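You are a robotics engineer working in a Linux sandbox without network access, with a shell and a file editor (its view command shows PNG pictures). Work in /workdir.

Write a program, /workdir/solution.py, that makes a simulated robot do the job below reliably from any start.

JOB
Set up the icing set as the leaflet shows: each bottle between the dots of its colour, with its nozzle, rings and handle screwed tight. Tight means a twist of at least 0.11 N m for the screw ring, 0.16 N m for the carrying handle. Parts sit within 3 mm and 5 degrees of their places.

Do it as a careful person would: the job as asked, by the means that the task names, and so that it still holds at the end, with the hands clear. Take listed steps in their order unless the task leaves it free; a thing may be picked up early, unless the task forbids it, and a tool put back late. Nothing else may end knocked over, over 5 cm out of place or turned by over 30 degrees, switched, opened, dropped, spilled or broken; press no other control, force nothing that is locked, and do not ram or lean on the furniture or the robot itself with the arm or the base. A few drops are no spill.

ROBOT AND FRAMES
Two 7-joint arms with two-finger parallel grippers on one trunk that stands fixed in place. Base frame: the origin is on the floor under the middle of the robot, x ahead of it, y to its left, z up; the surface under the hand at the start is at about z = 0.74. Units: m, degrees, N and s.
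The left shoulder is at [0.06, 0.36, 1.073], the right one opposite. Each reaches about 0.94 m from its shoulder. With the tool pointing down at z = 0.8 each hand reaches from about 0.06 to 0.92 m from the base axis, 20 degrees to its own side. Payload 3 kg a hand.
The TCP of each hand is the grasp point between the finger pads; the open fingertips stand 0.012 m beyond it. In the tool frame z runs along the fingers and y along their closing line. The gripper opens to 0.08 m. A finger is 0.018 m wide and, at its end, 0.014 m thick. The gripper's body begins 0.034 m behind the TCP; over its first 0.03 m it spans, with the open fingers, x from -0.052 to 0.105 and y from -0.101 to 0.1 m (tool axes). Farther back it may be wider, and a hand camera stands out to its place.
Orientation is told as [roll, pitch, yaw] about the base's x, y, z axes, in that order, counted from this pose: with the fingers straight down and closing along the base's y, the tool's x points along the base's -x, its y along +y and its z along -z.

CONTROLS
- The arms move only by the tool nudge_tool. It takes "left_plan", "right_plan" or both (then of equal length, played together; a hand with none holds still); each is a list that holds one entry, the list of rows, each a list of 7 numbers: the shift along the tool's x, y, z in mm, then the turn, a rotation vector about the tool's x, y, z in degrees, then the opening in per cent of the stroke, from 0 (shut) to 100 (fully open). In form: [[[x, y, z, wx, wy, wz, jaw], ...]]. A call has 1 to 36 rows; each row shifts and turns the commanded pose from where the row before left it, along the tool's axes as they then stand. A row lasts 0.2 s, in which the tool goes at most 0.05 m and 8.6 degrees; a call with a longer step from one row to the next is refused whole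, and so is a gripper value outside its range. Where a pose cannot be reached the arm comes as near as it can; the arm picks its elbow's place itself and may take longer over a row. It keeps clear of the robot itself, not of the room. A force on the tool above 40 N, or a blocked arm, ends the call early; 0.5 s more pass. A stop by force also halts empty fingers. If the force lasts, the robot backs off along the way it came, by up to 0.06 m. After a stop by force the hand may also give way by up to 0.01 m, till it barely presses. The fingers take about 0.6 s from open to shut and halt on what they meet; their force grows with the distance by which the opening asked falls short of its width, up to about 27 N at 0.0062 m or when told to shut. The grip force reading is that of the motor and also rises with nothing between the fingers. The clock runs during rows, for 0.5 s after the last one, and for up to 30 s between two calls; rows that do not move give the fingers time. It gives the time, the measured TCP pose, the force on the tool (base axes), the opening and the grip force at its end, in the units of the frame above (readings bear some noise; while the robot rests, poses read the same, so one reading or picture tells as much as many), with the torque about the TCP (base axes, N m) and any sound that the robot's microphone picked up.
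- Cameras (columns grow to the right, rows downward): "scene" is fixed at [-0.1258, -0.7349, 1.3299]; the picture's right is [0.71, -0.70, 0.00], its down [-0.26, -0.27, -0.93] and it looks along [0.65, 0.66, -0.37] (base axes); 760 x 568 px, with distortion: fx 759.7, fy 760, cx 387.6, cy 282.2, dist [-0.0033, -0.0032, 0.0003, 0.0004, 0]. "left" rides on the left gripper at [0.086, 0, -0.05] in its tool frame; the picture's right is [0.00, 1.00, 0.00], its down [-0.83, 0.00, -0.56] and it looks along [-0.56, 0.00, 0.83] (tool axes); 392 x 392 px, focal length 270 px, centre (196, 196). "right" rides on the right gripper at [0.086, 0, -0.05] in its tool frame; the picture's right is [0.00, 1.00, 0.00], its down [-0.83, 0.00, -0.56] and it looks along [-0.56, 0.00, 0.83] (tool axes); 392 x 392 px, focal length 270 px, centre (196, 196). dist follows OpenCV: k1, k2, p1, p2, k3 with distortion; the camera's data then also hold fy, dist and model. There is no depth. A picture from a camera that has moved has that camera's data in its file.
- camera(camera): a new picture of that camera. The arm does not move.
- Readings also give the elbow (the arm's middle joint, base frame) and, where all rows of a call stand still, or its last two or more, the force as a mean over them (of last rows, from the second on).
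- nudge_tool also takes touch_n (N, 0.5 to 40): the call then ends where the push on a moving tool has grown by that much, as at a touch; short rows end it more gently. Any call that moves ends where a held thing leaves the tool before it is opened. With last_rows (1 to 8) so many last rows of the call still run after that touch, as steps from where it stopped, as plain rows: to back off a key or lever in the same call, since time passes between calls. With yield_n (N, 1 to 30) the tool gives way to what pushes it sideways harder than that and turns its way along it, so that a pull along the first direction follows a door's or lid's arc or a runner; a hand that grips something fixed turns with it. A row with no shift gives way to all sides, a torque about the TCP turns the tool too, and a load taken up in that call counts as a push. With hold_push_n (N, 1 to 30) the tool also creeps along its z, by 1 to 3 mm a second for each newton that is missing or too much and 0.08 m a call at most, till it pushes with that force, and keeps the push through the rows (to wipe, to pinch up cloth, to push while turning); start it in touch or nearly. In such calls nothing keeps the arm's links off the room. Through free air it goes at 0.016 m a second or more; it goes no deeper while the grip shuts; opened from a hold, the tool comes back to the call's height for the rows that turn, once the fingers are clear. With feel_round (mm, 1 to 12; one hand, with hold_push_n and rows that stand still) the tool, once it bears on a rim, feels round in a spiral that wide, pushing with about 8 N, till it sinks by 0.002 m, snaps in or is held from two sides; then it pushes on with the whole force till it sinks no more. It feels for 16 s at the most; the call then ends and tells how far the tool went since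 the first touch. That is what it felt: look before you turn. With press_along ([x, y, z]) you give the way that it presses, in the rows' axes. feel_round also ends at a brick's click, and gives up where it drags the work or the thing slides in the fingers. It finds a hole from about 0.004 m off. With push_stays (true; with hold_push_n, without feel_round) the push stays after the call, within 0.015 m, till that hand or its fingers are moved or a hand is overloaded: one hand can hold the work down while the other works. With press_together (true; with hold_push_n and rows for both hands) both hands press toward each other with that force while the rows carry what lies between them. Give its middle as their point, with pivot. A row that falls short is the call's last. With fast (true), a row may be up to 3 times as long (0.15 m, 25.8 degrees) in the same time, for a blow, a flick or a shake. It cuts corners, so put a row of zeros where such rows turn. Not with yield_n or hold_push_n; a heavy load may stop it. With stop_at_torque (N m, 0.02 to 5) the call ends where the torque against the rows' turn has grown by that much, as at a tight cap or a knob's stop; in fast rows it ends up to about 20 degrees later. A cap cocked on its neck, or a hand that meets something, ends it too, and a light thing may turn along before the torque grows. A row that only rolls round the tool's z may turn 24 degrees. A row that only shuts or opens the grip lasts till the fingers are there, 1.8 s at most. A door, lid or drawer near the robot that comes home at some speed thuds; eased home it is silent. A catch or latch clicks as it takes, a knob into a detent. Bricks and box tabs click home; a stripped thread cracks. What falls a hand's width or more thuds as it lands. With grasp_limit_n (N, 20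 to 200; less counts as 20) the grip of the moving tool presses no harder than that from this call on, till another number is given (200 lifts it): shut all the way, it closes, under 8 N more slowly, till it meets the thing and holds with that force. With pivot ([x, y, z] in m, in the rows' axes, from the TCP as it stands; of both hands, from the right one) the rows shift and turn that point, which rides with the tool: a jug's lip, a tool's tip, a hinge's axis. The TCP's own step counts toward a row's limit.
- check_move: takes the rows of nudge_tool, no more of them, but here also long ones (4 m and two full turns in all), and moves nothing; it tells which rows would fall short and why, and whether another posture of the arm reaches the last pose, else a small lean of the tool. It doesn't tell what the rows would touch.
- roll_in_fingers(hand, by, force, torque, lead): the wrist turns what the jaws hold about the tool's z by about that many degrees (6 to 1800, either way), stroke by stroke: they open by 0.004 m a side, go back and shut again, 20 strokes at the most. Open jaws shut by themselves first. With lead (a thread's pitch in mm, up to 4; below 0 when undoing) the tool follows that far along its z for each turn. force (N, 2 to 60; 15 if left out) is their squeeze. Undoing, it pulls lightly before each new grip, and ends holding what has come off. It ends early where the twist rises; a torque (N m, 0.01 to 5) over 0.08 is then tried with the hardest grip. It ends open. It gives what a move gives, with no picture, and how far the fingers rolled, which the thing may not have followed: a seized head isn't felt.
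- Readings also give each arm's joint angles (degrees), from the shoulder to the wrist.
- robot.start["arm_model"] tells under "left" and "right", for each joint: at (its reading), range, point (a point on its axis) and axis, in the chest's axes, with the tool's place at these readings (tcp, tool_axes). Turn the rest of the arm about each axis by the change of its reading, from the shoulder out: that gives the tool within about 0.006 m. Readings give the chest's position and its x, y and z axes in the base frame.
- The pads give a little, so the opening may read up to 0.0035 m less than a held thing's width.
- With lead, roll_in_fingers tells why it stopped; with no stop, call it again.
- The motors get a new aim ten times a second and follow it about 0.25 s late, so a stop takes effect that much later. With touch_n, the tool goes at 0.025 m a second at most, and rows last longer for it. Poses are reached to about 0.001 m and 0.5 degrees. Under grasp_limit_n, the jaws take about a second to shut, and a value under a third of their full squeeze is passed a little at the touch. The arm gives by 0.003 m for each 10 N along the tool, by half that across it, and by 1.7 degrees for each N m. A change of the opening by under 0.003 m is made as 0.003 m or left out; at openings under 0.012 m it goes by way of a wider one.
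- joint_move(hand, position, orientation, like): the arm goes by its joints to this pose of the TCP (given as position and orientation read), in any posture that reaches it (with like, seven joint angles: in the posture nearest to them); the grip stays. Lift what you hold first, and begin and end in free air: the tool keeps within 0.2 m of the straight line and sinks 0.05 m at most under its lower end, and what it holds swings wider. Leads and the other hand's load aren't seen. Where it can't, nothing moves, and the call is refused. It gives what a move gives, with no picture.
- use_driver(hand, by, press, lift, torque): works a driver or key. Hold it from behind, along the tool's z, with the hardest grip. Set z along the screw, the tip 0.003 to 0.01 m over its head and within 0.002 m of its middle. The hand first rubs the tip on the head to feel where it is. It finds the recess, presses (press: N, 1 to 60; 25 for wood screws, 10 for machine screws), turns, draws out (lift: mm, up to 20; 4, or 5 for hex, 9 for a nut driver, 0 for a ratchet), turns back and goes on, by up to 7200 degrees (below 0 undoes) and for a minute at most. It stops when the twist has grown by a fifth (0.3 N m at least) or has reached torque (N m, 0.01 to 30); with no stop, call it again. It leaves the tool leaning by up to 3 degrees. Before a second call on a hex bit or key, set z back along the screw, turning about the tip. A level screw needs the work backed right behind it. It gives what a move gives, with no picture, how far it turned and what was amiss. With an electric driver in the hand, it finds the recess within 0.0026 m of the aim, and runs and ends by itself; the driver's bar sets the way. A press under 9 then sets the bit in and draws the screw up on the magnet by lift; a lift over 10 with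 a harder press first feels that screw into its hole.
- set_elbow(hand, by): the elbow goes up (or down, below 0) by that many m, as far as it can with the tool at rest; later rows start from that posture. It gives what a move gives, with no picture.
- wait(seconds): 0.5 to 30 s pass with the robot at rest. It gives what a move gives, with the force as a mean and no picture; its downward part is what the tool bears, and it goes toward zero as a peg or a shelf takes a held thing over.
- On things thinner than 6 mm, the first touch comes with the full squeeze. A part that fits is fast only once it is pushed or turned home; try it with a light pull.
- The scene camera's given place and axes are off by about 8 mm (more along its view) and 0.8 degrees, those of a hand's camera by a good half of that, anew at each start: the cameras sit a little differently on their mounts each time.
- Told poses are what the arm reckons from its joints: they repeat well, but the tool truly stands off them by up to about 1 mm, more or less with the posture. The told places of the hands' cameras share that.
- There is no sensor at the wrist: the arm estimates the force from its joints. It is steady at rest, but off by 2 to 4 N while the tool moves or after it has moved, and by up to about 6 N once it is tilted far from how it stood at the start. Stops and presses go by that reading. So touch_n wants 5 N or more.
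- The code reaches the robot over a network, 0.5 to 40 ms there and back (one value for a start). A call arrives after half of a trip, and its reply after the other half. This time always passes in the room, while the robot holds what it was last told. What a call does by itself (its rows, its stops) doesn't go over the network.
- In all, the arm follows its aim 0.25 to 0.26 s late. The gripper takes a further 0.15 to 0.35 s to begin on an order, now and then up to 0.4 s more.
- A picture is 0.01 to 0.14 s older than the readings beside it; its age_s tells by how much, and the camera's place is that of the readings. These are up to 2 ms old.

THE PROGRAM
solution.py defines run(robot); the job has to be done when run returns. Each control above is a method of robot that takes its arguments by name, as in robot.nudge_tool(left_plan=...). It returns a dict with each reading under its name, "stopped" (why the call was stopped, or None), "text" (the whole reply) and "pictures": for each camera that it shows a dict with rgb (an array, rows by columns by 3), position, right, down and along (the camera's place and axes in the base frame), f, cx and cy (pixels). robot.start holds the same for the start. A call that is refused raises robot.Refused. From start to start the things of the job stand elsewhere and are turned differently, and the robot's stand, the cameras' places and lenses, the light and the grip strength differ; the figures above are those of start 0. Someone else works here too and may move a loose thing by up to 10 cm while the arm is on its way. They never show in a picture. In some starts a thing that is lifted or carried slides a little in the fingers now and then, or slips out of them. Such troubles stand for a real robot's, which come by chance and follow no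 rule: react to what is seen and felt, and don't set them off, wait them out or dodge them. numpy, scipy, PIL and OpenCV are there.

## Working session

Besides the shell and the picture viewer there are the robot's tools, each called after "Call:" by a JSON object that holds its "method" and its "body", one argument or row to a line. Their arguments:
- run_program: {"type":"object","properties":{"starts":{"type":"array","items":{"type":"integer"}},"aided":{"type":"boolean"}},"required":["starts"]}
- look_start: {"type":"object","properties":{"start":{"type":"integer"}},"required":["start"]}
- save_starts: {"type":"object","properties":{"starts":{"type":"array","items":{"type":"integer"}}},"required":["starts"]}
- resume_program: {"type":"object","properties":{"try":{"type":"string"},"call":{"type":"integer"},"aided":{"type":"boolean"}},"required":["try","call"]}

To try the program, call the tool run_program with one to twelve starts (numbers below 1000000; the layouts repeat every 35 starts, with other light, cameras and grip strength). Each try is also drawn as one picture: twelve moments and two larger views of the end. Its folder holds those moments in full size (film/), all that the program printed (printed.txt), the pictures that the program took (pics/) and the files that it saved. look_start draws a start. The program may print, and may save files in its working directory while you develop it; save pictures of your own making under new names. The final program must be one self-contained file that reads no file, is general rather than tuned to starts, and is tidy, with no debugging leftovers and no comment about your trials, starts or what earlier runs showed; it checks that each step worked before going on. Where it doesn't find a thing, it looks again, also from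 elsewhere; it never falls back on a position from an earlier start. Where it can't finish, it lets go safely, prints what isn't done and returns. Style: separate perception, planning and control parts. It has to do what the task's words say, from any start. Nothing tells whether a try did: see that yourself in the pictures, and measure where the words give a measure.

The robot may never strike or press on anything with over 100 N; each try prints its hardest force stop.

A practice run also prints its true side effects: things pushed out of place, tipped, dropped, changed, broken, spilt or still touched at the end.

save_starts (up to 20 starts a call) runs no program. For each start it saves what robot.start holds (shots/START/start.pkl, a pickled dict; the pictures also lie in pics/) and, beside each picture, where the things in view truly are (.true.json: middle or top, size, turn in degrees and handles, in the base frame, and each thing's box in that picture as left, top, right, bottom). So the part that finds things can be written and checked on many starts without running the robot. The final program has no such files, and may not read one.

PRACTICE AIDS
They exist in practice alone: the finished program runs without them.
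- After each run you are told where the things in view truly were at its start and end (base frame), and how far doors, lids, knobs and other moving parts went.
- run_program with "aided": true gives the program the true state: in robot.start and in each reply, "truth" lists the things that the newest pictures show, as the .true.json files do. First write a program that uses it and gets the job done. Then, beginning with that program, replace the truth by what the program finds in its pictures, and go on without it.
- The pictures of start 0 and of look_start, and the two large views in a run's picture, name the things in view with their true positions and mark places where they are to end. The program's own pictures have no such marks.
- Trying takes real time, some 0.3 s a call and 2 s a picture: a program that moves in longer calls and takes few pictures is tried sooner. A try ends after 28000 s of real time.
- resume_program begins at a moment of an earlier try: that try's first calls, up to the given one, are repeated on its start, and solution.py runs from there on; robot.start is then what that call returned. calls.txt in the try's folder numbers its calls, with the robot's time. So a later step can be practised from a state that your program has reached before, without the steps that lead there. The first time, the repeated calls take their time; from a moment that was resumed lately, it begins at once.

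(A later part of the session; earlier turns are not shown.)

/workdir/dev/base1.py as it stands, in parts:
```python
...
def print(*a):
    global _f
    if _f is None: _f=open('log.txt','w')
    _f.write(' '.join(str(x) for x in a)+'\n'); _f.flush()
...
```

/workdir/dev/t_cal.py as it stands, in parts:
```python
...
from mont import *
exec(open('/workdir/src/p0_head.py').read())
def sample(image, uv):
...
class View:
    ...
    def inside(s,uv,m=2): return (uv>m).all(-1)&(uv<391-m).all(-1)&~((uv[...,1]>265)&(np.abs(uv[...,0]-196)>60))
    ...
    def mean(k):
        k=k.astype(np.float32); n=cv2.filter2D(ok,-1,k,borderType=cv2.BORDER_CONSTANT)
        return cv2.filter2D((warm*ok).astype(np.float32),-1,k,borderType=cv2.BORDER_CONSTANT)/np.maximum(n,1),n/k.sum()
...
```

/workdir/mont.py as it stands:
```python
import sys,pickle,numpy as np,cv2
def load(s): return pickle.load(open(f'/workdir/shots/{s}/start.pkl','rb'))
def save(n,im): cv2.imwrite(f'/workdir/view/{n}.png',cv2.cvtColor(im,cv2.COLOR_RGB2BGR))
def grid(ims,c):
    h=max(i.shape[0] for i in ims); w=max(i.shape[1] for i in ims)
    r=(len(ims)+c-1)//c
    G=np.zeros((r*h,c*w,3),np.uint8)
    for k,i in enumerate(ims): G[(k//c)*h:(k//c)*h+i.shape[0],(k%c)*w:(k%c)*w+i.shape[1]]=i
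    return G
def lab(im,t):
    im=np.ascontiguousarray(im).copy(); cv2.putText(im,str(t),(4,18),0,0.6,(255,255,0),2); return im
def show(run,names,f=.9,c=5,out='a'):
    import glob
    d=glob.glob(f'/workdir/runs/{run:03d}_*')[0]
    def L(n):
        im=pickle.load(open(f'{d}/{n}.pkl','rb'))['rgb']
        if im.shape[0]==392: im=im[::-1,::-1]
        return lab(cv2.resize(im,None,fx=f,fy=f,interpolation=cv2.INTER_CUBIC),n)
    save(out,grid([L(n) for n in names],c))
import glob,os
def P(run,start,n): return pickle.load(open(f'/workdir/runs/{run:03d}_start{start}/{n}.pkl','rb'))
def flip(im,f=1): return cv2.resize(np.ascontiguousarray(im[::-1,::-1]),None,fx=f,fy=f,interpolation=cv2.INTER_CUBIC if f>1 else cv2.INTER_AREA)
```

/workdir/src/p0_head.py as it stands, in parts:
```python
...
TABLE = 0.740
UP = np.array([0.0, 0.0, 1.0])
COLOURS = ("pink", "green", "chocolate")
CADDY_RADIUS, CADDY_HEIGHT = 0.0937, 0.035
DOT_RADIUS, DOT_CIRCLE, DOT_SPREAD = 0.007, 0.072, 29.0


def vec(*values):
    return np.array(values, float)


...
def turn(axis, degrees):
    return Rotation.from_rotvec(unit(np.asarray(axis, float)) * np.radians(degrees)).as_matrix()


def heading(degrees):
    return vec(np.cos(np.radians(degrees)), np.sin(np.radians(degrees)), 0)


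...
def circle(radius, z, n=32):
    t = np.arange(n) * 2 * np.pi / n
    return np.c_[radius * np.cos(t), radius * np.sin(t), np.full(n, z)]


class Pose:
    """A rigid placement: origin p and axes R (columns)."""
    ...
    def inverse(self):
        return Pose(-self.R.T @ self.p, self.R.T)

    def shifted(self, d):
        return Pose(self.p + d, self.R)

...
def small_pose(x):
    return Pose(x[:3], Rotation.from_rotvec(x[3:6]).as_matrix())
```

```bash
cd /workdir && cat > src/p1_view.py <<'E'


def sample(image, uv):
    """Bilinear lookup of an image at an array of (column, row) positions."""
    uv = np.asarray(uv, np.float32)
    flat = uv.reshape(-1, 2)
    padded = np.zeros((-(-len(flat) // 256) * 256, 2), np.float32)
    padded[:len(flat)] = flat
    out = cv2.remap(image, padded.reshape(-1, 256, 2), None, cv2.INTER_LINEAR, borderMode=cv2.BORDER_REPLICATE)
    return out.reshape((-1,) + image.shape[2:])[:len(flat)].reshape(uv.shape[:-1] + image.shape[2:])


def hull(uv):
    return cv2.convexHull(uv.astype(np.float32), returnPoints=False).ravel()


def depth_inside(polygon, uv):
    """Signed distance of points from the border of a convex polygon, positive inside."""
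    edge = np.roll(polygon, -1, 0) - polygon
    inward = np.c_[-edge[:, 1], edge[:, 0]] / np.maximum(np.linalg.norm(edge, axis=1), 1e-9)[:, None]
    return ((uv[:, None] - polygon) * inward).sum(-1).min(1)


class View:
    """One picture of a hand camera, with its geometry and the maps that the finders work on."""

    def __init__(self, picture, tool, opening, mount):
        self.rgb = picture["rgb"].astype(np.float32)
        self.focal = picture["f"]
        self.centre = vec(picture["cx"], picture["cy"]) - 0.5
        u, _, v = np.linalg.svd(np.array([picture["right"], picture["down"], picture["along"]]).T)
        self.told = Pose(picture["position"], u @ v)
        self.tool, self.opening = tool, opening
        self.remount(mount)

        log = np.log(cv2.GaussianBlur(self.rgb, (0, 0), 0.8) + 6)
        self.tone = np.dstack([log.mean(2), log[..., 0] - log[..., 1], log[..., :2].mean(2) - log[..., 2]])
        self.tone -= self.table_tone()

        smooth = cv2.GaussianBlur(self.rgb, (0, 0), 0.7)
        mixed = smooth @ np.array([[0.33, 1.2, 0.6], [0.34, -1.2, 0.6], [0.33, 0, -1.2]], np.float32)
        level = cv2.GaussianBlur(self.rgb.mean(2), (0, 0), 5)[..., None] + 25
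        self.gx = cv2.Sobel(mixed, cv2.CV_32F, 1, 0, ksize=1) / (2 * level)
        self.gy = cv2.Sobel(mixed, cv2.CV_32F, 0, 1, ksize=1) / (2 * level)
        xx, yy, xy = ((a * b).sum(2) for a, b in ((self.gx, self.gx), (self.gy, self.gy), (self.gx, self.gy)))
        self.grain = np.dstack([xx - yy, 2 * xy]) / (xx + yy + 0.03 ** 2)[..., None]

    def remount(self, mount):
        self.camera = self.told @ small_pose(mount)
        self.free = np.zeros(self.rgb.shape[:2], np.uint8)
        self.free[2:-2, 2:-2] = 1
        for side in (-1, 1):
            for part in finger_parts(side, self.opening):
                self.cover(self.tool @ part)

    def cover(self, points, margin=4):
        """Marks the picture of a convex body as hidden."""
        uv = self.project(points)
        polygon = np.round(uv[hull(uv)]).astype(np.int32)
        cv2.fillConvexPoly(self.free, polygon, 0)
        cv2.polylines(self.free, [polygon], True, 0, 2 * margin)

    def table_tone(self):
        """The colour of the blue table top, against which all other colours are judged."""
        tones = self.tone[::3, ::3][self.free[::3, ::3] > 0]
        cool = tones[:, 1] + tones[:, 2]
        return np.median(tones[cool < np.percentile(cool, 20) + 0.15], 0)

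    def project(self, points, camera=None):
        camera = camera or self.camera
        q = (points - camera.p) @ camera.R
        return q[..., :2] / np.maximum(q[..., 2:], 0.005) * self.focal + self.centre

    def sees(self, uv):
        return sample(self.free, uv) > 0

    def pixel_size(self, point):
        return max((point - self.camera.p) @ self.camera.axis, 0.02) / self.focal
E
cat > src/p2_shapes.py <<'E'


def box(x, y, z):
    return np.array([[a, b, c] for a in x for b in y for c in z], float)


def finger_parts(side, opening):
    """The pad and the shank of one finger as convex bodies in the tool frame."""
    pad = np.vstack([box((-0.009, 0.009), (0, 0.014), (0.010,)), box((-0.009, 0.009), (0, 0.017), (-0.009,))])
    shank = np.vstack([box((-0.011, 0.011), (0.008, 0.018), (-0.006,)), box((-0.016, 0.016), (0.018, 0.05), (-0.034,))])
    return [(part + vec(0, opening / 2, 0)) * vec(1, side, 1) for part in (pad, shank)]


def rounded_square(half, corner, z):
    t = np.radians([0, 30, 60, 90])
    arc = np.c_[half - corner + corner * np.cos(t), half - corner + corner * np.sin(t), np.full(4, z)]
    return np.vstack([arc @ turn(UP, 90 * k).T for k in range(4)])


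def revolved(*profile):
    """A convex body of revolution from (height, radius) pairs in millimetres."""
    return np.vstack([circle(r / 1000, z / 1000) for z, r in profile])


class Shape:
    """Convex parts stacked along z, each with a material, and flat rims (part, height, radius, facing)."""

    def __init__(self, parts, materials, rims=()):
        self.parts, self.materials = parts, materials
        self.rims = [(part, circle(r / 1000, z / 1000), facing) for part, z, r, facing in rims]
        self.points = np.vstack(parts)
        self.height = self.points[:, 2].max()

    def outline(self, pose, view, spacing=2.0):
        """Points of the visible edges in the shape's frame, with their normals in the picture."""
        eye = (pose.inverse() @ view.camera.p)[2]
        loops = []
        for k, part in enumerate(self.parts):
            loops.append((k, part[hull(view.project(pose @ part))]))
        polygons = [view.project(pose @ loop) for _, loop in loops]
        loops += [(k, rim) for k, rim, facing in self.rims if (eye - rim[0, 2]) * facing > 0]
        points, normals = [], []
        for k, loop in loops:
            loop = np.vstack([loop, loop[:1]])
            uv = view.project(pose @ loop)
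            edge = np.diff(uv, axis=0)
            length = np.r_[0, np.cumsum(np.linalg.norm(edge, axis=1) + 1e-9)]
            at = np.linspace(0, length[-1], int(np.clip(length[-1] / spacing, 8, 150)), endpoint=False)
            i = np.searchsorted(length, at, side="right") - 1
            share = ((at - length[i]) / (length[i + 1] - length[i]))[:, None]
            spot = loop[i] + share * (loop[i + 1] - loop[i])
            spot_uv = view.project(pose @ spot)
            keep = np.ones(len(spot), bool)
            for j, polygon in enumerate(polygons):
                in_front = eye > self.parts[j][:, 2].min() if j > k else eye < self.parts[j][:, 2].max()
                if j != k and (in_front or self.materials[j] == self.materials[k]):
                    keep &= depth_inside(polygon, spot_uv) < (0.3 if in_front else 0.8)
            points.append(spot[keep])
            normals.append((edge[i][:, ::-1] * vec(1, -1) / (length[i + 1] - length[i])[:, None])[keep])
        return np.vstack(points), np.vstack(normals)


BOTTLE = Shape(
    [np.vstack([rounded_square(0.022, 0.005, 0.001), rounded_square(0.022, 0.005, 0.070),
                rounded_square(0.016, 0.007, 0.084)]), revolved((84, 12), (98, 12))],
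    ["body", "white"], [(1, 98, 8.75, 1), (1, 98, 12, 1)])
RING = Shape([revolved((0, 16.4), (14, 16.4))], ["white"], [(0, 14, 9, 1), (0, 14, 16.4, 1), (0, 0, 12.5, -1)])
NOZZLE = Shape([revolved((0, 8), (7, 8)), revolved((7, 11.75), (9, 11.75)), revolved((9, 8.5), (20, 8.5), (41, 4))],
               ["body"] * 3)
HANDLE = Shape([revolved((0, 11), (4, 11), (22, 6)), revolved((22, 5), (116, 5)),
                revolved((116, 15), (118, 16), (137, 16), (140, 13))], ["steel", "steel", "chocolate"])
E
cat > src/p3_fit.py <<'E'


def edge_candidates(view, uv, normals, reach):
    """Offsets and strengths of the three clearest edges along each normal."""
    steps = np.arange(-reach - 0.5, reach + 0.6, 0.5)
    tangents = normals[:, ::-1] * vec(-1, 1)
    grid = (uv[:, None, None] + normals[:, None, None] * steps[:, None, None]
            + tangents[:, None, None] * vec(-1, 0, 1)[:, None])
    gx, gy = sample(view.gx, grid).mean(2), sample(view.gy, grid).mean(2)
    across, along = (np.linalg.norm(gx * d[:, :1, None] + gy * d[:, 1:, None], axis=2) for d in (normals, tangents))
    across = ndimage.gaussian_filter1d(across, 1.0, axis=1, mode="nearest")
    left, middle, right = across[:, :-2], across[:, 1:-1], across[:, 2:]
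    clear = np.maximum(middle - along[:, 1:-1], 0) * (middle > left) * (middle >= right)
    offsets = steps[1:-1] + 0.25 * (right - left) / np.maximum(2 * middle - left - right, 1e-6)
    best = np.argsort(-clear, axis=1)[:, :3]
    clear = np.take_along_axis(clear, best, 1)
    return np.take_along_axis(offsets, best, 1), clear / (clear + 0.04) * (clear > 0.008)


class Fit:
    """A pose found from pictures, with the share of its outline that edges confirm and the share in view."""

    def __init__(self, pose, support, seen):
        self.pose, self.support, self.seen = pose, support, seen


def fit_outline(shape, start, views, spread, reach=4.0, pivot=0.5, axes=np.eye(3), held=False):
    """Moves a shape until its outline lies on the pictures' edges.

    spread holds how far it may shift along (m) and turn about (degrees) the given axes.
    """
    scale = np.r_[spread[:3], np.radians(spread[3:])]
    middle = start @ vec(0, 0, pivot * shape.height)

    def posed(x):
        R = Rotation.from_rotvec(axes @ (x[3:] * scale[3:])).as_matrix()
        return Pose(middle + axes @ (x[:3] * scale[:3]) + R @ (start.p - middle), R @ start.R)

    x = np.zeros(6)
    support = seen = 0.0
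    for width in (reach, max(reach / 2, 2.0), 2.0):
        pose, slopes, offsets, strengths, total = posed(x), [], [], [], 0
        for view in views:
            points, normals = shape.outline(pose, view)
            uv = view.project(pose @ points)
            keep = ((uv > 2) & (uv < 389)).all(1) if held else view.sees(uv)
            total += len(keep)
            if keep.sum() < 5:
                continue
            points, normals, uv = points[keep], normals[keep], uv[keep]
            slopes.append(np.array([((view.project(posed(x + d) @ points) - uv) * normals).sum(1) / 0.01
                                    for d in np.eye(6) * 0.01]).T)
            offset, strength = edge_candidates(view, uv, normals, width)
            offsets.append(offset)
            strengths.append(strength)
        if not slopes:
            return Fit(start, 0.0, 0.0)
        J, offset, strength = np.vstack(slopes), np.vstack(offsets), np.vstack(strengths)
        step = np.zeros(6)
        for sigma in np.geomspace(width * 0.6, 0.6, 8):
            miss = offset - (J @ step)[:, None]
            weight = strength * np.exp(-0.5 * (miss / sigma) ** 2)
            weight /= weight.sum(1, keepdims=True) + 0.15
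            trust = 0.5 / (sigma + 0.4) ** 2
            step = np.linalg.solve(trust * J.T @ (J * weight.sum(1)[:, None]) + np.eye(6),
                                   trust * J.T @ (weight * offset).sum(1) - x)
        x = x + step
        miss = offset - (J @ step)[:, None]
        support = (np.minimum(strength / 0.45, 1) * np.exp(-0.5 * (miss / 0.9) ** 2)).max(1).mean()
        seen = len(J) / total
    return Fit(posed(x), support, seen)
E
cat > dev/lib.py <<'E'
import sys,glob; sys.path.insert(0,'/workdir')
from mont import *
for f in sorted(glob.glob('/workdir/src/p*.py')): exec(compile(open(f).read(),f,'exec'))
R0=np.diag([-1.,1,-1])
S11=[35,38,43,47,49,55,60,61,62,69]
def toolof(S,h): return Pose(S[h+'_position'],Rotation.from_euler('xyz',S[h+'_orientation'],degrees=True).as_matrix()@R0)
def handof(p):
    S=p['state']; return min(('left','right'),key=lambda h:np.linalg.norm(np.array(S[h+'_position'])-p['position']))
def mkview(p,cal):
    h=handof(p); S=p['state']; v=View(p,toolof(S,h),S[h+'_opening'],cal[:6] if h=='left' else cal[6:12]); v.truth=p.get('truth'); v.hand=h; return v
def draw(v,items,f=3,crop=None,gamma=.7):
    im=cv2.resize((255*(v.rgb/255)**gamma).astype(np.uint8),None,fx=f,fy=f,interpolation=cv2.INTER_CUBIC); U=[]
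    for k,(sh,pose) in enumerate(items):
        X,N=sh.outline(pose,v); uv=(v.project(pose@X)+.5)*f-.5; U.append(uv)
        for u in uv:
            if 0<=u[0]<392*f-1 and 0<=u[1]<392*f-1: im[int(round(u[1])),int(round(u[0]))]=(255,0,0); im[int(round(u[1])),min(int(round(u[0]))+1,392*f-1)]=(255,255,0)
    if crop:
        c=(np.vstack(U).min(0)+np.vstack(U).max(0))/2; im=cv2.getRectSubPix(im,(crop,crop),(float(round(c[0]))+.5,float(round(c[1]))+.5))
    return np.ascontiguousarray(im[::-1,::-1])
def true_poses(truth):
    out=[]
    for t in truth:
        n=t['name']; c=np.array(t['centre'])
        sh=BOTTLE if 'bottle' in n else RING if 'ring' in n else HANDLE if 'handle' in n else NOZZLE if 'nozzle' in n and 'rack' not in n else None
        if sh is None or t['tilt']>5: continue
        out.append((n,sh,Pose(vec(c[0],c[1],t['foot_top_z'][0]),turn(UP,t['yaw']))))
    return out
E
cat > dev/t_fit.py <<'E'
from lib import *
CAL=pickle.load(open('/workdir/dev/cal11.pkl','rb'))
ims=[]
for st in [35,47,55,61]:
  for n,key in(('ochoc','choc'),('opink','pink'),('oscre','ring'),('ogold','gold'),('ogold','blue'),('osilv','silver')):
    v=mkview(P(11,st,n),CAL[st])
    T=[t for t in true_poses(v.truth) if key in t[0]]
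    nm,sh,p=min(T,key=lambda t:np.linalg.norm(t[2].p[:2]-v.tool.p[:2]))
    F=fit_outline(sh,p,[v],vec(.003,.003,.0003,.1,.1,3))
    print(st,nm,np.round((F.pose.p-p.p)*1e3,1),round(F.support,2),round(F.seen,2))
    ims.append(lab(draw(v,[(sh,F.pose)],f=2 if sh is BOTTLE else 4,crop=300),f'{st} {F.support:.2f}'))
save('a',grid(ims,6))
E
cd dev && time python t_fit.py
```

```text
35 chocolate icing bottle [0.1 0.4 0.4] 0.7 1.0
35 pink icing bottle [-0.  -0.1  0.2] 0.8 1.0
35 screw ring [-0.2 -0.   0.1] 0.87 1.0
35 gold round nozzle [-0.   0.2  0. ] 0.74 1.0
35 blue leaf nozzle [-0.3 -0.1 -0. ] 0.78 1.0
35 silver star nozzle [-0.   0.3  0. ] 0.78 1.0
47 chocolate icing bottle [0.6 0.8 0.4] 0.68 1.0
47 pink icing bottle [1.  1.2 0.4] 0.73 1.0
47 screw ring [-0.2  1.   0.1] 0.85 1.0
47 gold round nozzle [-0.1  1.   0. ] 0.71 1.0
47 blue leaf nozzle [0.3 0.9 0.1] 0.83 1.0
47 silver star nozzle [0.  1.1 0. ] 0.74 1.0
55 chocolate icing bottle [0.2 0.2 0.3] 0.69 1.0
55 pink icing bottle [1.  0.2 0.4] 0.77 1.0
55 screw ring [0.2 0.1 0.1] 0.88 1.0
55 gold round nozzle [-0.1 -1.1 -0. ] 0.78 1.0
55 blue leaf nozzle [ 0.5 -0.1 -0. ] 0.77 1.0
55 silver star nozzle [-0.4  0.   0. ] 0.78 1.0
61 chocolate icing bottle [-0.2 -0.5  0.2] 0.77 1.0
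61 pink icing bottle [-0.2 -1.4  0.2] 0.73 1.0
61 screw ring [ 0.4 -1.2  0.1] 0.89 1.0
61 gold round nozzle [-1.1 -1.4 -0. ] 0.77 1.0
61 blue leaf nozzle [-0.8 -1.6 -0. ] 0.83 1.0
61 silver star nozzle [-0.4 -1.6  0. ] 0.79 1.0
real	0m2.245s
user	0m2.159s
sys	0m0.165s
```

View /workdir/view/a.png

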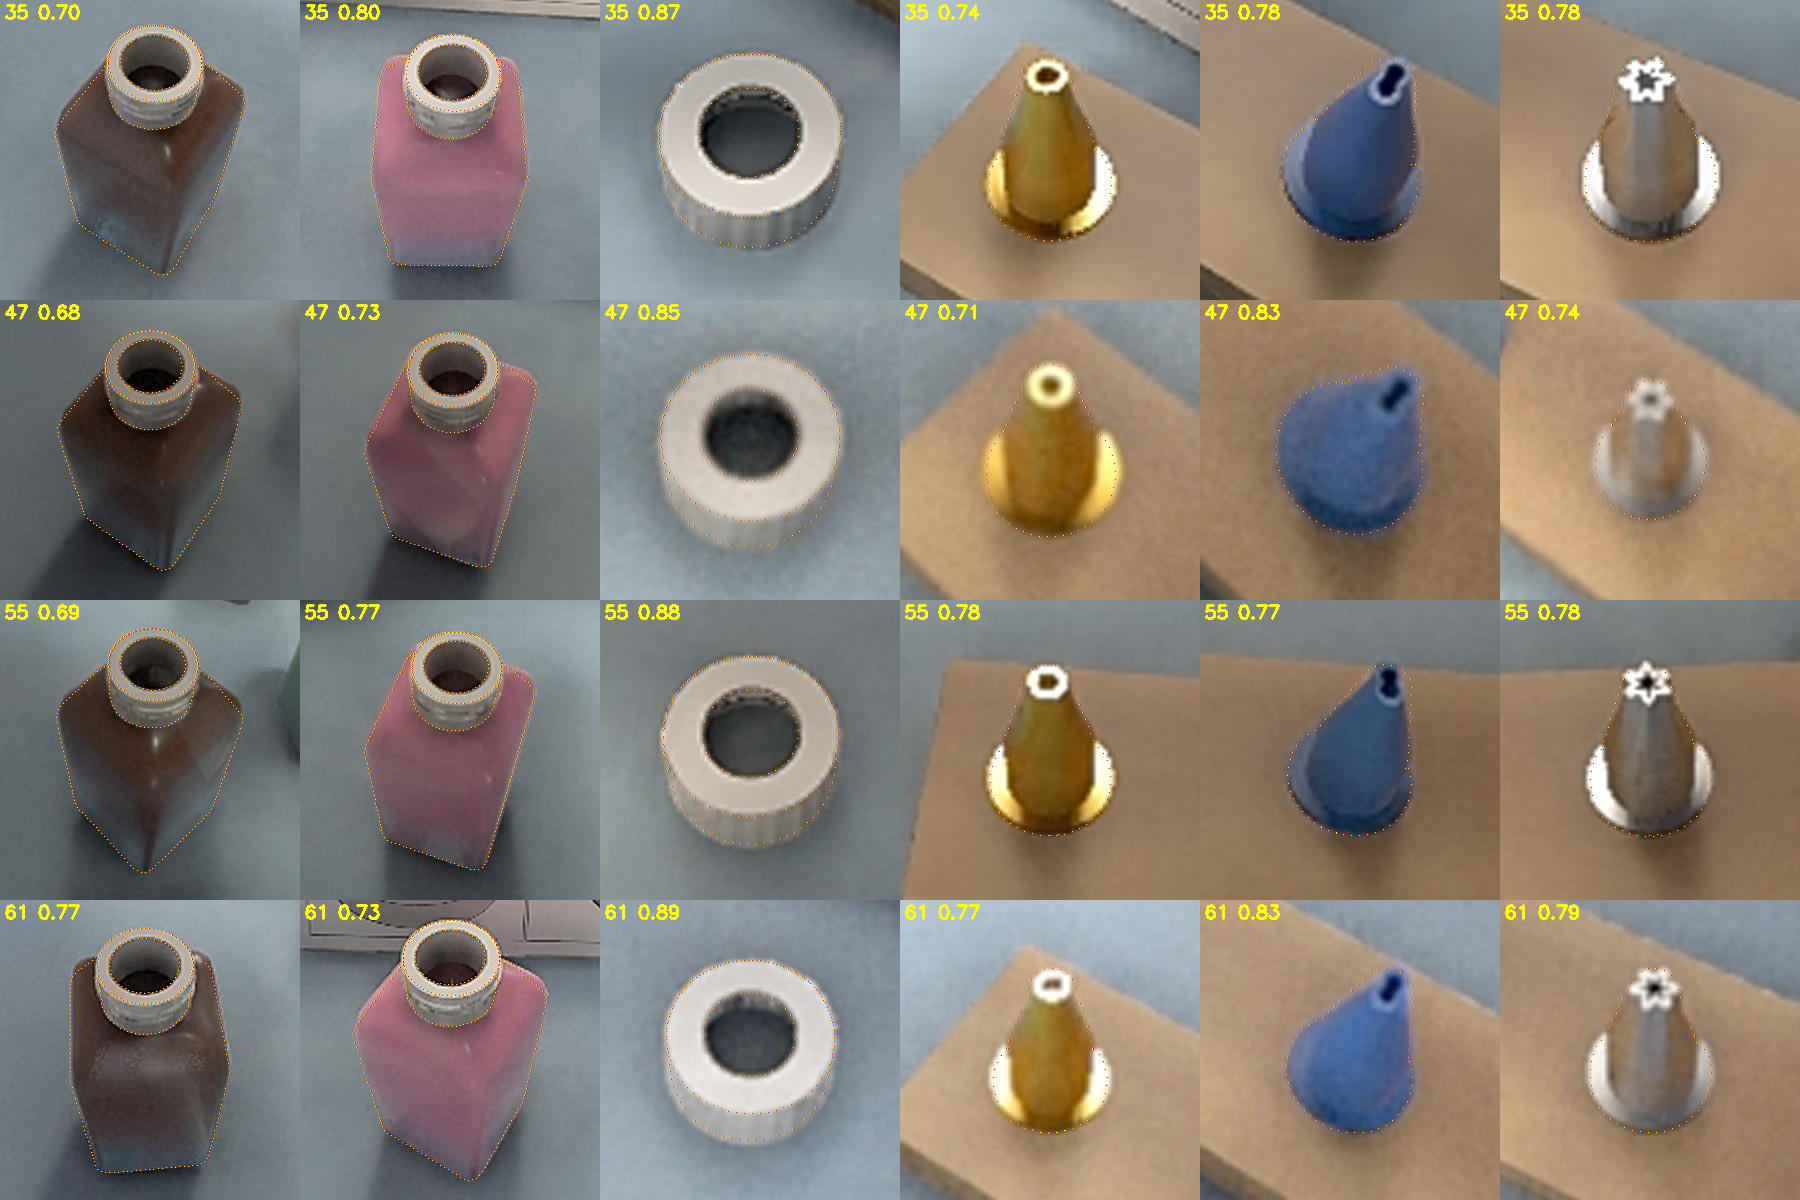

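```bash
cd /workdir/dev && cat > t_pad.py <<'E'
from lib import *
CAL=pickle.load(open('/workdir/dev/cal11.pkl','rb'))
ys,zs=np.meshgrid(np.arange(-.004,.024,.0001),np.arange(-.012,.016,.0001))
ims=[];A=[]
for st in S11:
  for n in('sl0','sr0'):
    v=mkview(P(11,st,n),CAL[st]); 
    for sg in(-1,1):
        X=np.dstack([np.full_like(ys,.009),sg*(ys+v.opening/2),zs]); im=sample(v.rgb,v.project(v.tool@X)); A.append(im)
        if sg==1: ims.append(lab((255*(im/255)**.6).astype(np.uint8),f'{st}{n}'))
m=(255*(np.mean(A,0)/255)**.6).astype(np.uint8)
m[::50,:]=(255,0,0); m[:,::50]=(255,0,0)
save('a',grid(ims+[m],7))
E
python t_pad.py
```

```text
(no output)
```

View /workdir/view/a.png

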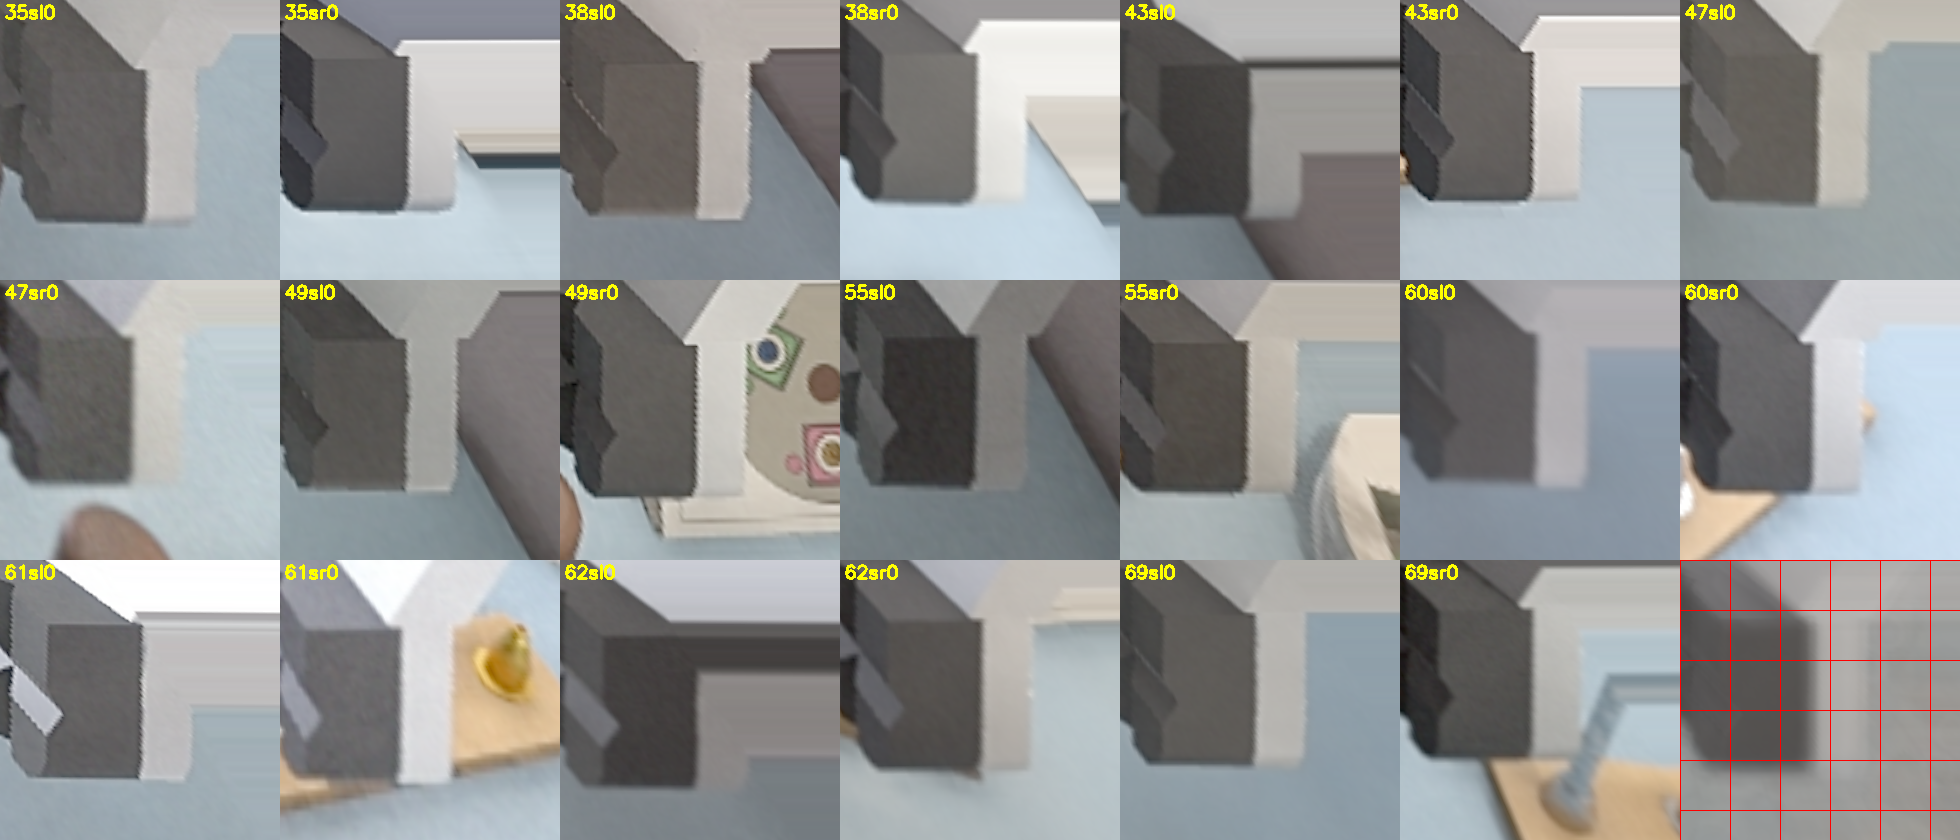

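```bash
cd /workdir && cat > src/p4_caddy.py <<'E'


def table_grid(z, step, x=(0.28, 0.98), y=(-0.56, 0.72)):
    xs, ys = np.meshgrid(np.arange(*x, step), np.arange(*y, step), indexing="ij")
    return np.dstack([xs, ys, np.full_like(xs, z)])


def masked_mean(values, mask, kernel):
    """Local mean of a map over the cells that were seen, and the share of the kernel that was seen."""
    kernel = kernel.astype(np.float32) / kernel.sum()
    total, share = (cv2.filter2D(m.astype(np.float32), -1, kernel, borderType=cv2.BORDER_CONSTANT)
                    for m in (values * mask, mask))
    return total / np.maximum(share, 1e-3), share


def caddy_dots(caddy):
    """The six dots on the caddy's top, in pairs in the order of COLOURS."""
    return caddy @ np.array([DOT_CIRCLE * heading(120 * k + side * DOT_SPREAD) + DOT_HEIGHT * UP
                             for k in range(3) for side in (-1, 1)])


def match_dots(view, caddy, turns, reach):
    """The placement near a guess at which the six dots show their colours best, and its score."""
    offsets = np.arange(-reach, reach + 1e-6, 0.002)
    shifts = np.array([[a, b, 0] for a in offsets for b in offsets])
    best = (caddy, -1.0)
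    for angle in turns:
        trial = Pose(caddy.p, turn(UP, angle) @ caddy.R)
        dots = (caddy_dots(trial) + shifts[:, None])[:, :, None]
        step = (sample(view.tone, view.project(dots + circle(0.003, 0, 5))).mean(2)
                - np.median(sample(view.tone, view.project(dots + circle(0.011, 0, 9))), 2))
        shown = np.c_[step[:, :2, 1] / 0.3, -step[:, 2:4, 1] / 0.2, -step[:, 4:, 0] / 0.7]
        score = (np.clip(shown, -0.5, 1) * view.sees(view.project(dots[:, :, 0]))).mean(1)
        if score.max() > best[1]:
            best = (trial.shifted(shifts[score.argmax()]), score.max())
    return best


def find_caddy(views):
    """Looks for a pale disc of the caddy's size that carries the six dots."""
    grid = table_grid(TABLE + CADDY_HEIGHT, 0.003)
    radius = np.hypot(*np.mgrid[-40:41, -40:41]) * 0.003 - CADDY_RADIUS
    best = (None, 0.45)
    for view in views:
        uv = view.project(grid)
        tone, seen = sample(view.tone, uv), view.sees(uv)
        pale = np.clip((tone[..., 1] + tone[..., 2]) / 0.3, 0, 1) * (tone[..., 0] > -0.4)
        inner, _ = masked_mean(pale, seen, (radius < 0) & (radius > -0.015))
        outer, share = masked_mean(pale, seen, (radius > 0) & (radius < 0.015))
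        score = (inner - outer) * (share > 0.5)
        if score.max() > 0.25:
            centre = grid.reshape(-1, 3)[score.argmax()]
            found = match_dots(view, Pose(vec(*centre[:2], TABLE)), np.arange(0, 360, 4), 0.006)
            best = max(best, found, key=lambda f: f[1])
    return best[0]


def dot_centres(view, caddy):
    """Sub-pixel picture positions of those dots that show whole, by index."""
    radii, ring = np.arange(0.003, 0.0101, 0.0002), circle(1, 0)
    design = np.c_[np.ones(len(ring)), ring[:, :2]]
    found = {}
    for index, dot in enumerate(caddy_dots(caddy)):
        if not view.sees(view.project(dot + 0.009 * ring)).all():
            continue
        for _ in range(4):
            spokes = sample(view.rgb, view.project(dot + ring[:, None] * radii[:, None]))
            outside = spokes[:, -4:].mean(1)[:, None]
            contrast = spokes[:, :3].mean((0, 1)) - outside
            share = ((spokes - outside) * contrast).sum(2) / ((contrast ** 2).sum(2) + 1)
            extent = np.clip(share, -0.1, 1.1).sum(1) * 0.0002 + 0.0029
            weight = np.ones(len(ring))
            for _ in range(6):
                x = np.linalg.lstsq(design * weight[:, None], extent * weight, rcond=None)[0]
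                weight = 1 / np.hypot(1, (design @ x - extent) / 0.0003)
            dot = dot + vec(x[1], x[2], 0)
        if abs(x[0] - DOT_RADIUS) < 0.001 and np.median(np.abs(design @ x - extent)) < 0.0004:
            found[index] = view.project(dot)
    return found


def pad_corners(view):
    """The outer tip corner of each dark finger pad: its place on the tool and in the picture."""
    offsets = np.arange(-120, 121) * 0.0001
    zs, ys = np.meshgrid(offsets, offsets, indexing="ij")
    corners = []
    for side in (-1, 1):
        corner = (PAD_CORNER + vec(0, view.opening / 2, 0)) * vec(1, side, 1)
        plane = corner + np.dstack([0 * ys, side * ys, zs])
        patch = cv2.GaussianBlur(sample(view.rgb, view.project(view.tool @ plane)).mean(2), (0, 0), 3)
        along_z, along_y = np.gradient(patch)
        side_edge = np.roll(ndimage.uniform_filter1d(along_y, 70, axis=0), 45, 0)
        tip_edge = np.roll(ndimage.uniform_filter1d(along_z, 60, axis=1), 45, 1)
        score = (np.maximum(side_edge, 0) * np.maximum(tip_edge, 0))[80:161, 80:161]
        if score.max() > 0.3:
            spot = plane[80:161, 80:161].reshape(-1, 3)[score.argmax()]
            corners.append((view.tool @ corner, view.project(view.tool @ spot)))
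    return corners


def adjust(views, dots, caddy, mount=None, corners=None):
    """Least squares for the caddy's placement and, where a mount is given, for the camera's mount too."""
    def unpack(x):
        placed = Pose(caddy.p + x[:3], turn(UP, np.degrees(x[3])) @ caddy.R)
        return placed, (None if mount is None else mount + x[4:])

    def residuals(x):
        placed, trial = unpack(x)
        spots = caddy_dots(placed)
        parts = [[(placed.p[2] - TABLE) / 0.002]]
        if trial is not None:
            parts.append(trial / vec(0.015, 0.015, 0.03, 0.025, 0.025, 0.025))
        for k, view in enumerate(views):
            camera = view.camera if trial is None else view.told @ small_pose(trial)
            parts += [view.project(spots[i], camera) - uv for i, uv in dots[k].items()]
            parts += [0.5 * (view.project(point, camera) - uv) for point, uv in (corners[k] if corners else ())]
        return np.concatenate(parts)

    result = least_squares(residuals, np.zeros(4 if mount is None else 10), loss="soft_l1", f_scale=0.5, x_scale=1e-3)
    return *unpack(result.x), np.median(np.abs(result.fun))


def calibrate(views, caddy):
    """Finds how the camera sits on its hand from several views of the caddy and of the finger pads."""
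    matches = [match_dots(view, caddy, (-3, 0, 3), 0.026) for view in views]
    dots = [dot_centres(view, match) if score > 0.4 else {} for view, (match, score) in zip(views, matches)]
    if sum(len(d) >= 3 for d in dots) < 3:
        return None
    caddy, mount, _ = adjust(views, dots, caddy, np.zeros(6))
    for view in views:
        view.remount(mount)
    dots = [dot_centres(view, caddy) for view in views]
    caddy, mount, error = adjust(views, dots, caddy, mount, [pad_corners(view) for view in views])
    return (mount, caddy) if error < 0.6 else None


def measure_caddy(views, guess):
    """The caddy's placement from its dots near a guess, or None if too few of them show."""
    dots = [dot_centres(view, match_dots(view, guess, (0,), 0.004)[0]) for view in views]
    if len({i for d in dots for i in d}) < 3:
        return None
    caddy, _, error = adjust(views, dots, guess)
    return caddy if error < 0.8 else None
E
cat >> src/p0_head.py <<'E'
E
python - <<'E'
s=open('/workdir/src/p0_head.py').read()
s=s.replace("DOT_RADIUS, DOT_CIRCLE, DOT_SPREAD = 0.007, 0.072, 29.0\n","DOT_RADIUS, DOT_CIRCLE, DOT_SPREAD, DOT_HEIGHT = 0.007, 0.072, 29.0, 0.0355\nPAD_CORNER = np.array([0.009, 0.0095, 0.009])\n")
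open('/workdir/src/p0_head.py','w').write(s)
E
cat > dev/t_pad2.py <<'E'
from lib import *
Z=np.zeros(12); R=[]; OUT={}
for st in S11:
    V={n:mkview(P(11,st,n),Z) for n in ['sl0','sl1','cl0','cl1','cl2','cl3','sr1','sr0','cr0','cr1','cr2','cr3']}
    c=find_caddy([V['sl0'],V['sl1']]); T=[t for t in V['sl1'].truth if 'caddy' in t['name']][0]; cal=[]
    for h,o in(('l','ochoc'),('r','oscre')):
        vs=[v for n,v in V.items() if n[1]==h]
        matches=[match_dots(view, c, (-3, 0, 3), 0.026) for view in vs]
        dots = [dot_centres(view, match) if score > 0.4 else {} for view, (match, score) in zip(vs, matches)]
        c1,m1,e1=adjust(vs,dots,c,np.zeros(6))
        for v in vs: v.remount(m1)
        vo=mkview(P(11,st,o),np.r_[m1,m1]); row=[]
        for v in (vs[0],vs[3],vo):
            cs=pad_corners(v)
            for X,uv in cs:
                Xl=v.tool.inverse()@X; cam=v.tool.inverse()@v.camera; d=cam.R@np.r_[(uv-v.centre)/v.focal,1]; q=cam.p+d*(Xl[0]-cam.p[0])/d[0]
                row.append([(q[1]-Xl[1])*np.sign(Xl[1])*1e3,(q[2]-Xl[2])*1e3])
            if len(cs)<2: row+=[[np.nan]*2]*(2-len(cs))
        R.append(np.ravel(row)); 
        for v in vs: v.remount(np.zeros(6))
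        m2,c2=calibrate(vs,c); cal.append(m2)
        print(st,h,[len(d) for d in dots],'%.2f'%e1,np.round(R[-1],1),'| dm',np.round((m2-m1)[:3]*1e3,1),np.round(np.degrees(m2-m1)[3:],2),'caddy',np.round((c1.p-[*T['centre'][:2],.74])*1e3,1),np.round((c2.p-[*T['centre'][:2],.74])*1e3,1))
    OUT[st]=np.concatenate(cal)
print(np.round(np.nanmean(R,0),2),np.round(np.nanstd(R,0),2))
pickle.dump(OUT,open('/workdir/dev/cal11b.pkl','wb'))
E
cd dev; time python t_pad2.py
```

```text
35 l [6, 6, 6, 6, 5, 6] 0.10 [-0.2  1.2  1.6  1.5 -0.1  1.   1.5  1.3 -0.4  0.5  1.1  0.5] | dm [-0.5  0.9 -0.1] [0.16 0.09 0.01] caddy [-0.3  0.4  0.3] [-0.4  0.3  0.6]
35 r [2, 0, 6, 6, 6, 6] 0.08 [ 0.6  0.4 -0.5  0.7  0.2  0.4 -0.2  0.6  0.1  0.4 -0.1  0.5] | dm [ 0.4  0.2 -0.4] [ 0.02 -0.07  0.  ] caddy [-0.3  0.4 -0. ] [-0.4  0.4  0.2]
38 l [4, 6, 6, 6, 5, 5] 0.08 [ 0.2  0.3  0.3 -0.1  0.1 -0.1  0.5  0.   0.  -0.1  0.2 -0.2] | dm [-0.1 -0.1  0.3] [ 0.    0.02 -0.01] caddy [-0.6  0.4  0.5] [-0.6  0.4  0.2]
38 r [6, 0, 6, 6, 6, 6] 0.06 [-0.3 -0.3 -0.8 -0.  -0.4 -0.6 -0.4 -0.3 -0.6 -0.6 -0.5 -0.5] | dm [ 0.1 -0.4 -0.4] [-0.06 -0.05  0.03] caddy [-0.1  0.1 -0.1] [-0.1 -0.1 -0. ]
43 l [0, 6, 5, 4, 6, 6] 0.09 [ 0.5  0.9 -0.7  0.6  0.5  0.5 -0.6  0.2  0.5  0.3 -0.8 -0. ] | dm [ 0.3  0.1 -0.3] [-0.01 -0.05 -0.1 ] caddy [ 0.3  0.1 -0.1] [0.4 0.1 0.3]
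43 r [6, 0, 6, 6, 5, 5] 0.09 [-1.2 -0.4  0.1 -0.  -0.9 -0.2  0.   0.4 -0.7 -0.1  0.1  0.3] | dm [-0.4 -0.2 -0.5] [-0.07  0.07  0.09] caddy [ 1.  -0.2 -0.3] [ 1.1 -0.2 -0.1]
47 l [6, 6, 6, 6, 6, 5] 0.08 [-0.8 -0.9  0.4 -0.7 -0.9 -0.7  0.3 -0.5 -0.9 -0.9 -0.  -0.8] | dm [-0.8 -0.7  0.3] [-0.08  0.14  0.02] caddy [0.8 0.4 0.3] [ 0.7  0.4 -0.2]
47 r [0, 0, 6, 6, 6, 6] 0.11 [-1.4 -0.2  0.5 -0.4 -1.4 -0.7  0.1 -0.9 -1.6 -0.3  0.5 -0.5] | dm [-1.3 -0.9 -0.3] [-0.24  0.2  -0.17] caddy [-0.3  0.3 -0.1] [-0.1  0.2  0.3]
49 l [0, 6, 6, 6, 6, 6] 0.14 [ 0.5 -0.7 -1.1 -1.3 -0.1 -1.2 -0.8 -1.9 -0.1 -1.  -0.8 -1.5] | dm [-0.4 -1.1  0.6] [-0.16  0.12 -0.41] caddy [ 0.1 -0.3  1. ] [ 0.1 -0.3  0.3]
49 r [6, 0, 6, 6, 6, 6] 0.08 [ 0.1  1.5  0.2  1.5 -0.2  1.  -0.   1.1 -0.1  0.8 -0.3  0.9] | dm [-0.   0.7 -1. ] [0.07 0.   0.  ] caddy [ 0.3 -0.1 -0.4] [ 0.3 -0.1  0.5]
55 l [0, 6, 6, 6, 6, 6] 0.06 [-0.2  0.1  0.1 -0.2 -0.8 -0.2 -0.5 -0.4 -0.4 -0.1 -0.2 -0.3] | dm [-0.5 -0.1 -0.3] [-0.03  0.09 -0.  ] caddy [ 1.  -0.1 -0.1] [ 1.  -0.1 -0. ]
55 r [6, 0, 6, 6, 6, 6] 0.07 [ 0.1 -0.  -0.1  0.2  0.1 -0.4 -0.7 -0.2 -0.1 -0.3 -0.4 -0.1] | dm [ 0.3 -0.  -0.3] [ 0.01 -0.06  0.04] caddy [0.4 0.2 0. ] [ 0.3  0.2 -0. ]
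60 l [5, 6, 6, 6, 6, 5] 0.09 [-1.3 -0.8  0.3 -0.7 -1.  -0.7  0.4 -0.6 -1.4 -1.3 -0.2 -1.2] | dm [-0.8 -0.7 -0.1] [-0.11  0.14  0.06] caddy [0.3 0.9 0.1] [ 0.2  0.9 -0.1]
60 r [4, 0, 6, 6, 6, 6] 0.05 [-0.9  0.4  0.5  0.4 -1.1 -0.1 -0.  -0.2 -0.9 -0.   0.2 -0.2] | dm [-0.8 -0.4 -0.5] [-0.14  0.09 -0.06] caddy [-0.5  0.7 -0. ] [-0.3  0.5  0.5]
61 l [3, 6, 6, 6, 6, 5] 0.24 [ 0.3  0.3  0.2  0.4  0.4 -0.4 -0.1 -0.3 -0.  -0.2 -0.1  0. ] | dm [-0.2 -0.1  0.3] [-0.    0.04  0.02] caddy [-0.1 -1.7 -0.4] [-0.2 -1.8 -0.7]
61 r [4, 0, 6, 6, 6, 6] 0.11 [-0.4 -0.1 -0.5  0.3 -0.4 -0.4 -1.1 -0.1 -0.2 -0.4 -1.4  2.9] | dm [ 0.8 -0.5 -0.8] [-0.05 -0.14  0.05] caddy [0.9 1.  0.2] [0.7 0.8 0.1]
62 l [3, 6, 5, 6, 6, 5] 0.09 [ 1.6  2.2 -0.1  1.9  1.3  1.6 -0.3  1.6  0.9  1.6 -0.8  1.4] | dm [ 1.   1.1 -0.7] [ 0.15 -0.19 -0.11] caddy [-0.7  0.1 -0.2] [-0.6  0.   0.6]
62 r [4, 0, 6, 6, 6, 6] 0.06 [-0.3 -0.3 -0.8 -0.4 -0.3 -0.5 -1.2 -0.3 -0.4 -0.6 -0.6 -0.5] | dm [ 0.8 -0.6 -0.7] [-0.07 -0.14  0.05] caddy [ 1.  -0.3  0.2] [ 0.9 -0.5  0. ]
69 l [5, 6, 6, 5, 6, 6] 0.07 [ 0.3  1.  -0.4  1.   0.2  0.5 -1.3  0.4 -0.   0.3 -1.1  0.3] | dm [ 0.5  0.4 -1. ] [ 0.01 -0.07  0.01] caddy [ 0.6 -0.9 -0.7] [ 0.7 -0.9  0.2]
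69 r [3, 0, 4, 5, 6, 6] 0.09 [-1.  -0.3  0.5 -0.1  4.  -0.1 -0.3 -0.  -1.  -0.9 -0.2 -0.6] | dm [ 0.1 -0.2 -0.3] [-0.04 -0.02  0.01] caddy [ 1.2 -0.7 -0.3] [ 1.2 -0.8 -0.2]
[-0.19  0.21 -0.01  0.23 -0.04 -0.07 -0.24 -0.01 -0.37 -0.14 -0.27  0.02] [0.74 0.79 0.61 0.79 1.12 0.68 0.64 0.77 0.59 0.66 0.56 0.93]
real	0m17.185s
user	0m17.064s
sys	0m0.273s
```

```bash
cd /workdir && sed -i 's/0.009, 0.0095, 0.009/0.009, 0.0093, 0.009/' src/p0_head.py && cd dev && cat > t_col.py <<'E'
from lib import *
CAL=pickle.load(open('/workdir/dev/cal11b.pkl','rb'))
D={}
def add(k,v,X,shrink=1.5):
    uv=v.project(X); m=np.zeros((392,392),np.uint8); cv2.fillConvexPoly(m,np.round(uv[hull(uv)]).astype(np.int32),1)
    m=cv2.erode(m,np.ones((3,3),np.uint8))&v.free
    t=v.tone[m>0]
    if len(t)>10: D.setdefault(k,[]).append(t[np.random.randint(len(t),size=40)])
for st in S11:
  for n in['sl0','sl1','sr0','sr1','ochoc','opink','ogree','oscre','ogold','osilv','ocarr','cl1','cr1']:
    v=mkview(P(11,st,n),CAL[st])
    for nm,sh,p in true_poses(v.truth):
        k=nm.split()[0]
        if sh is BOTTLE:
            X=p@np.vstack([rounded_square(.021,.005,.045),rounded_square(.021,.005,.070)]); fr=v.free.copy(); v.cover(p@sh.parts[1],2); add(k,v,X); v.free=fr
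        elif sh is RING:
            uv=v.project(p@circle(.0125,.014,40))
            if v.sees(uv).all(): D.setdefault('ring',[]).append(sample(v.tone,uv))
        elif sh is NOZZLE: add(k,v,p@sh.parts[2])
        else: add('knob',v,p@sh.parts[2]); add('shaft',v,p@sh.parts[1])
    for t in v.truth:
        if 'rack' in t['name']:
            p=Pose([*t['centre'][:2],.754],turn(UP,t['yaw'])); add('wood',v,p@box((-.06,-.05),(-.025,.025),(0,)))
        if 'caddy' in t['name']:
            add('caddy',v,vec(*t['centre'][:2],.775)+circle(.03,0))
    uv=v.project(table_grid(.74,.01,(.33,.42),(-.3,.5)).reshape(-1,3)); uv=uv[v.sees(uv)]
    if len(uv)>40: D.setdefault('table',[]).append(sample(v.tone,uv[np.random.randint(len(uv),size=40)]))
cols=dict(pink=(255,120,200),green=(0,200,0),chocolate=(140,70,20),ring=(255,255,255),gold=(255,220,0),blue=(60,90,255),silver=(130,130,130),knob=(255,0,0),shaft=(0,255,255),wood=(255,150,60),caddy=(200,200,140),table=(100,150,190))
im=np.zeros((800,1600,3),np.uint8)
for k,x in D.items():
    x=np.vstack(x); print('%-10s'%k,len(x),*[np.round(np.percentile(x[:,i],[3,15,50,85,97]),2) for i in range(3)])
    for t in x[np.random.randint(len(x),size=900)]:
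        cv2.circle(im,(int(300+t[1]*400),int(600-t[2]*300)),1,cols[k],-1); cv2.circle(im,(int(1100+(t[1]+t[2])*200),int(300-t[0]*250)),1,cols[k],-1)
save('a',im)
E
python t_col.py
```

```text
chocolate  1600 [-1.32 -1.11 -0.87 -0.59 -0.16] [0.15 0.25 0.38 0.52 0.6 ] [0.12 0.22 0.35 0.51 0.63]
pink       2440 [-0.46 -0.31 -0.13  0.15  0.32] [0.44 0.56 0.63 0.68 0.71] [0.14 0.18 0.23 0.27 0.29]
green      2200 [-0.58 -0.46 -0.27 -0.03  0.13] [-0.23 -0.19 -0.14 -0.1  -0.03] [0.16 0.23 0.31 0.37 0.39]
caddy      2120 [-0.2   0.04  0.3   0.51  0.65] [0.15 0.18 0.19 0.2  0.21] [0.19 0.22 0.24 0.26 0.28]
table      1960 [-0.38 -0.15  0.03  0.12  0.24] [-0.02 -0.01 -0.    0.01  0.02] [-0.03 -0.01 -0.    0.01  0.02]
silver     2600 [-1.07 -0.83 -0.55 -0.28  0.13] [0.08 0.15 0.29 0.39 0.44] [0.07 0.16 0.38 0.59 0.75]
gold       2720 [-1.35 -1.15 -0.81 -0.46 -0.11] [0.24 0.36 0.5  0.65 0.71] [0.5  1.08 1.54 2.18 2.59]
blue       2600 [-1.31 -1.03 -0.75 -0.49 -0.2 ] [-0.45 -0.4  -0.29 -0.07  0.18] [-0.69 -0.62 -0.53 -0.34  0.03]
ring       4720 [0.03 0.2  0.4  0.5  0.57] [0.12 0.14 0.17 0.18 0.19] [0.13 0.17 0.21 0.23 0.23]
wood       2640 [-0.53 -0.3  -0.09  0.06  0.18] [-0.03  0.35  0.38  0.41  0.44] [-0.27  0.54  0.63  0.7   0.77]
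shaft      680 [-1.3  -1.08 -0.49 -0.27 -0.1 ] [-0.02  0.01  0.13  0.4   0.48] [-0.02  0.01  0.13  0.45  0.55]
knob       440 [-1.42 -1.21 -0.98 -0.52 -0.36] [0.15 0.29 0.39 0.46 0.51] [0.12 0.31 0.43 0.53 0.63]
```

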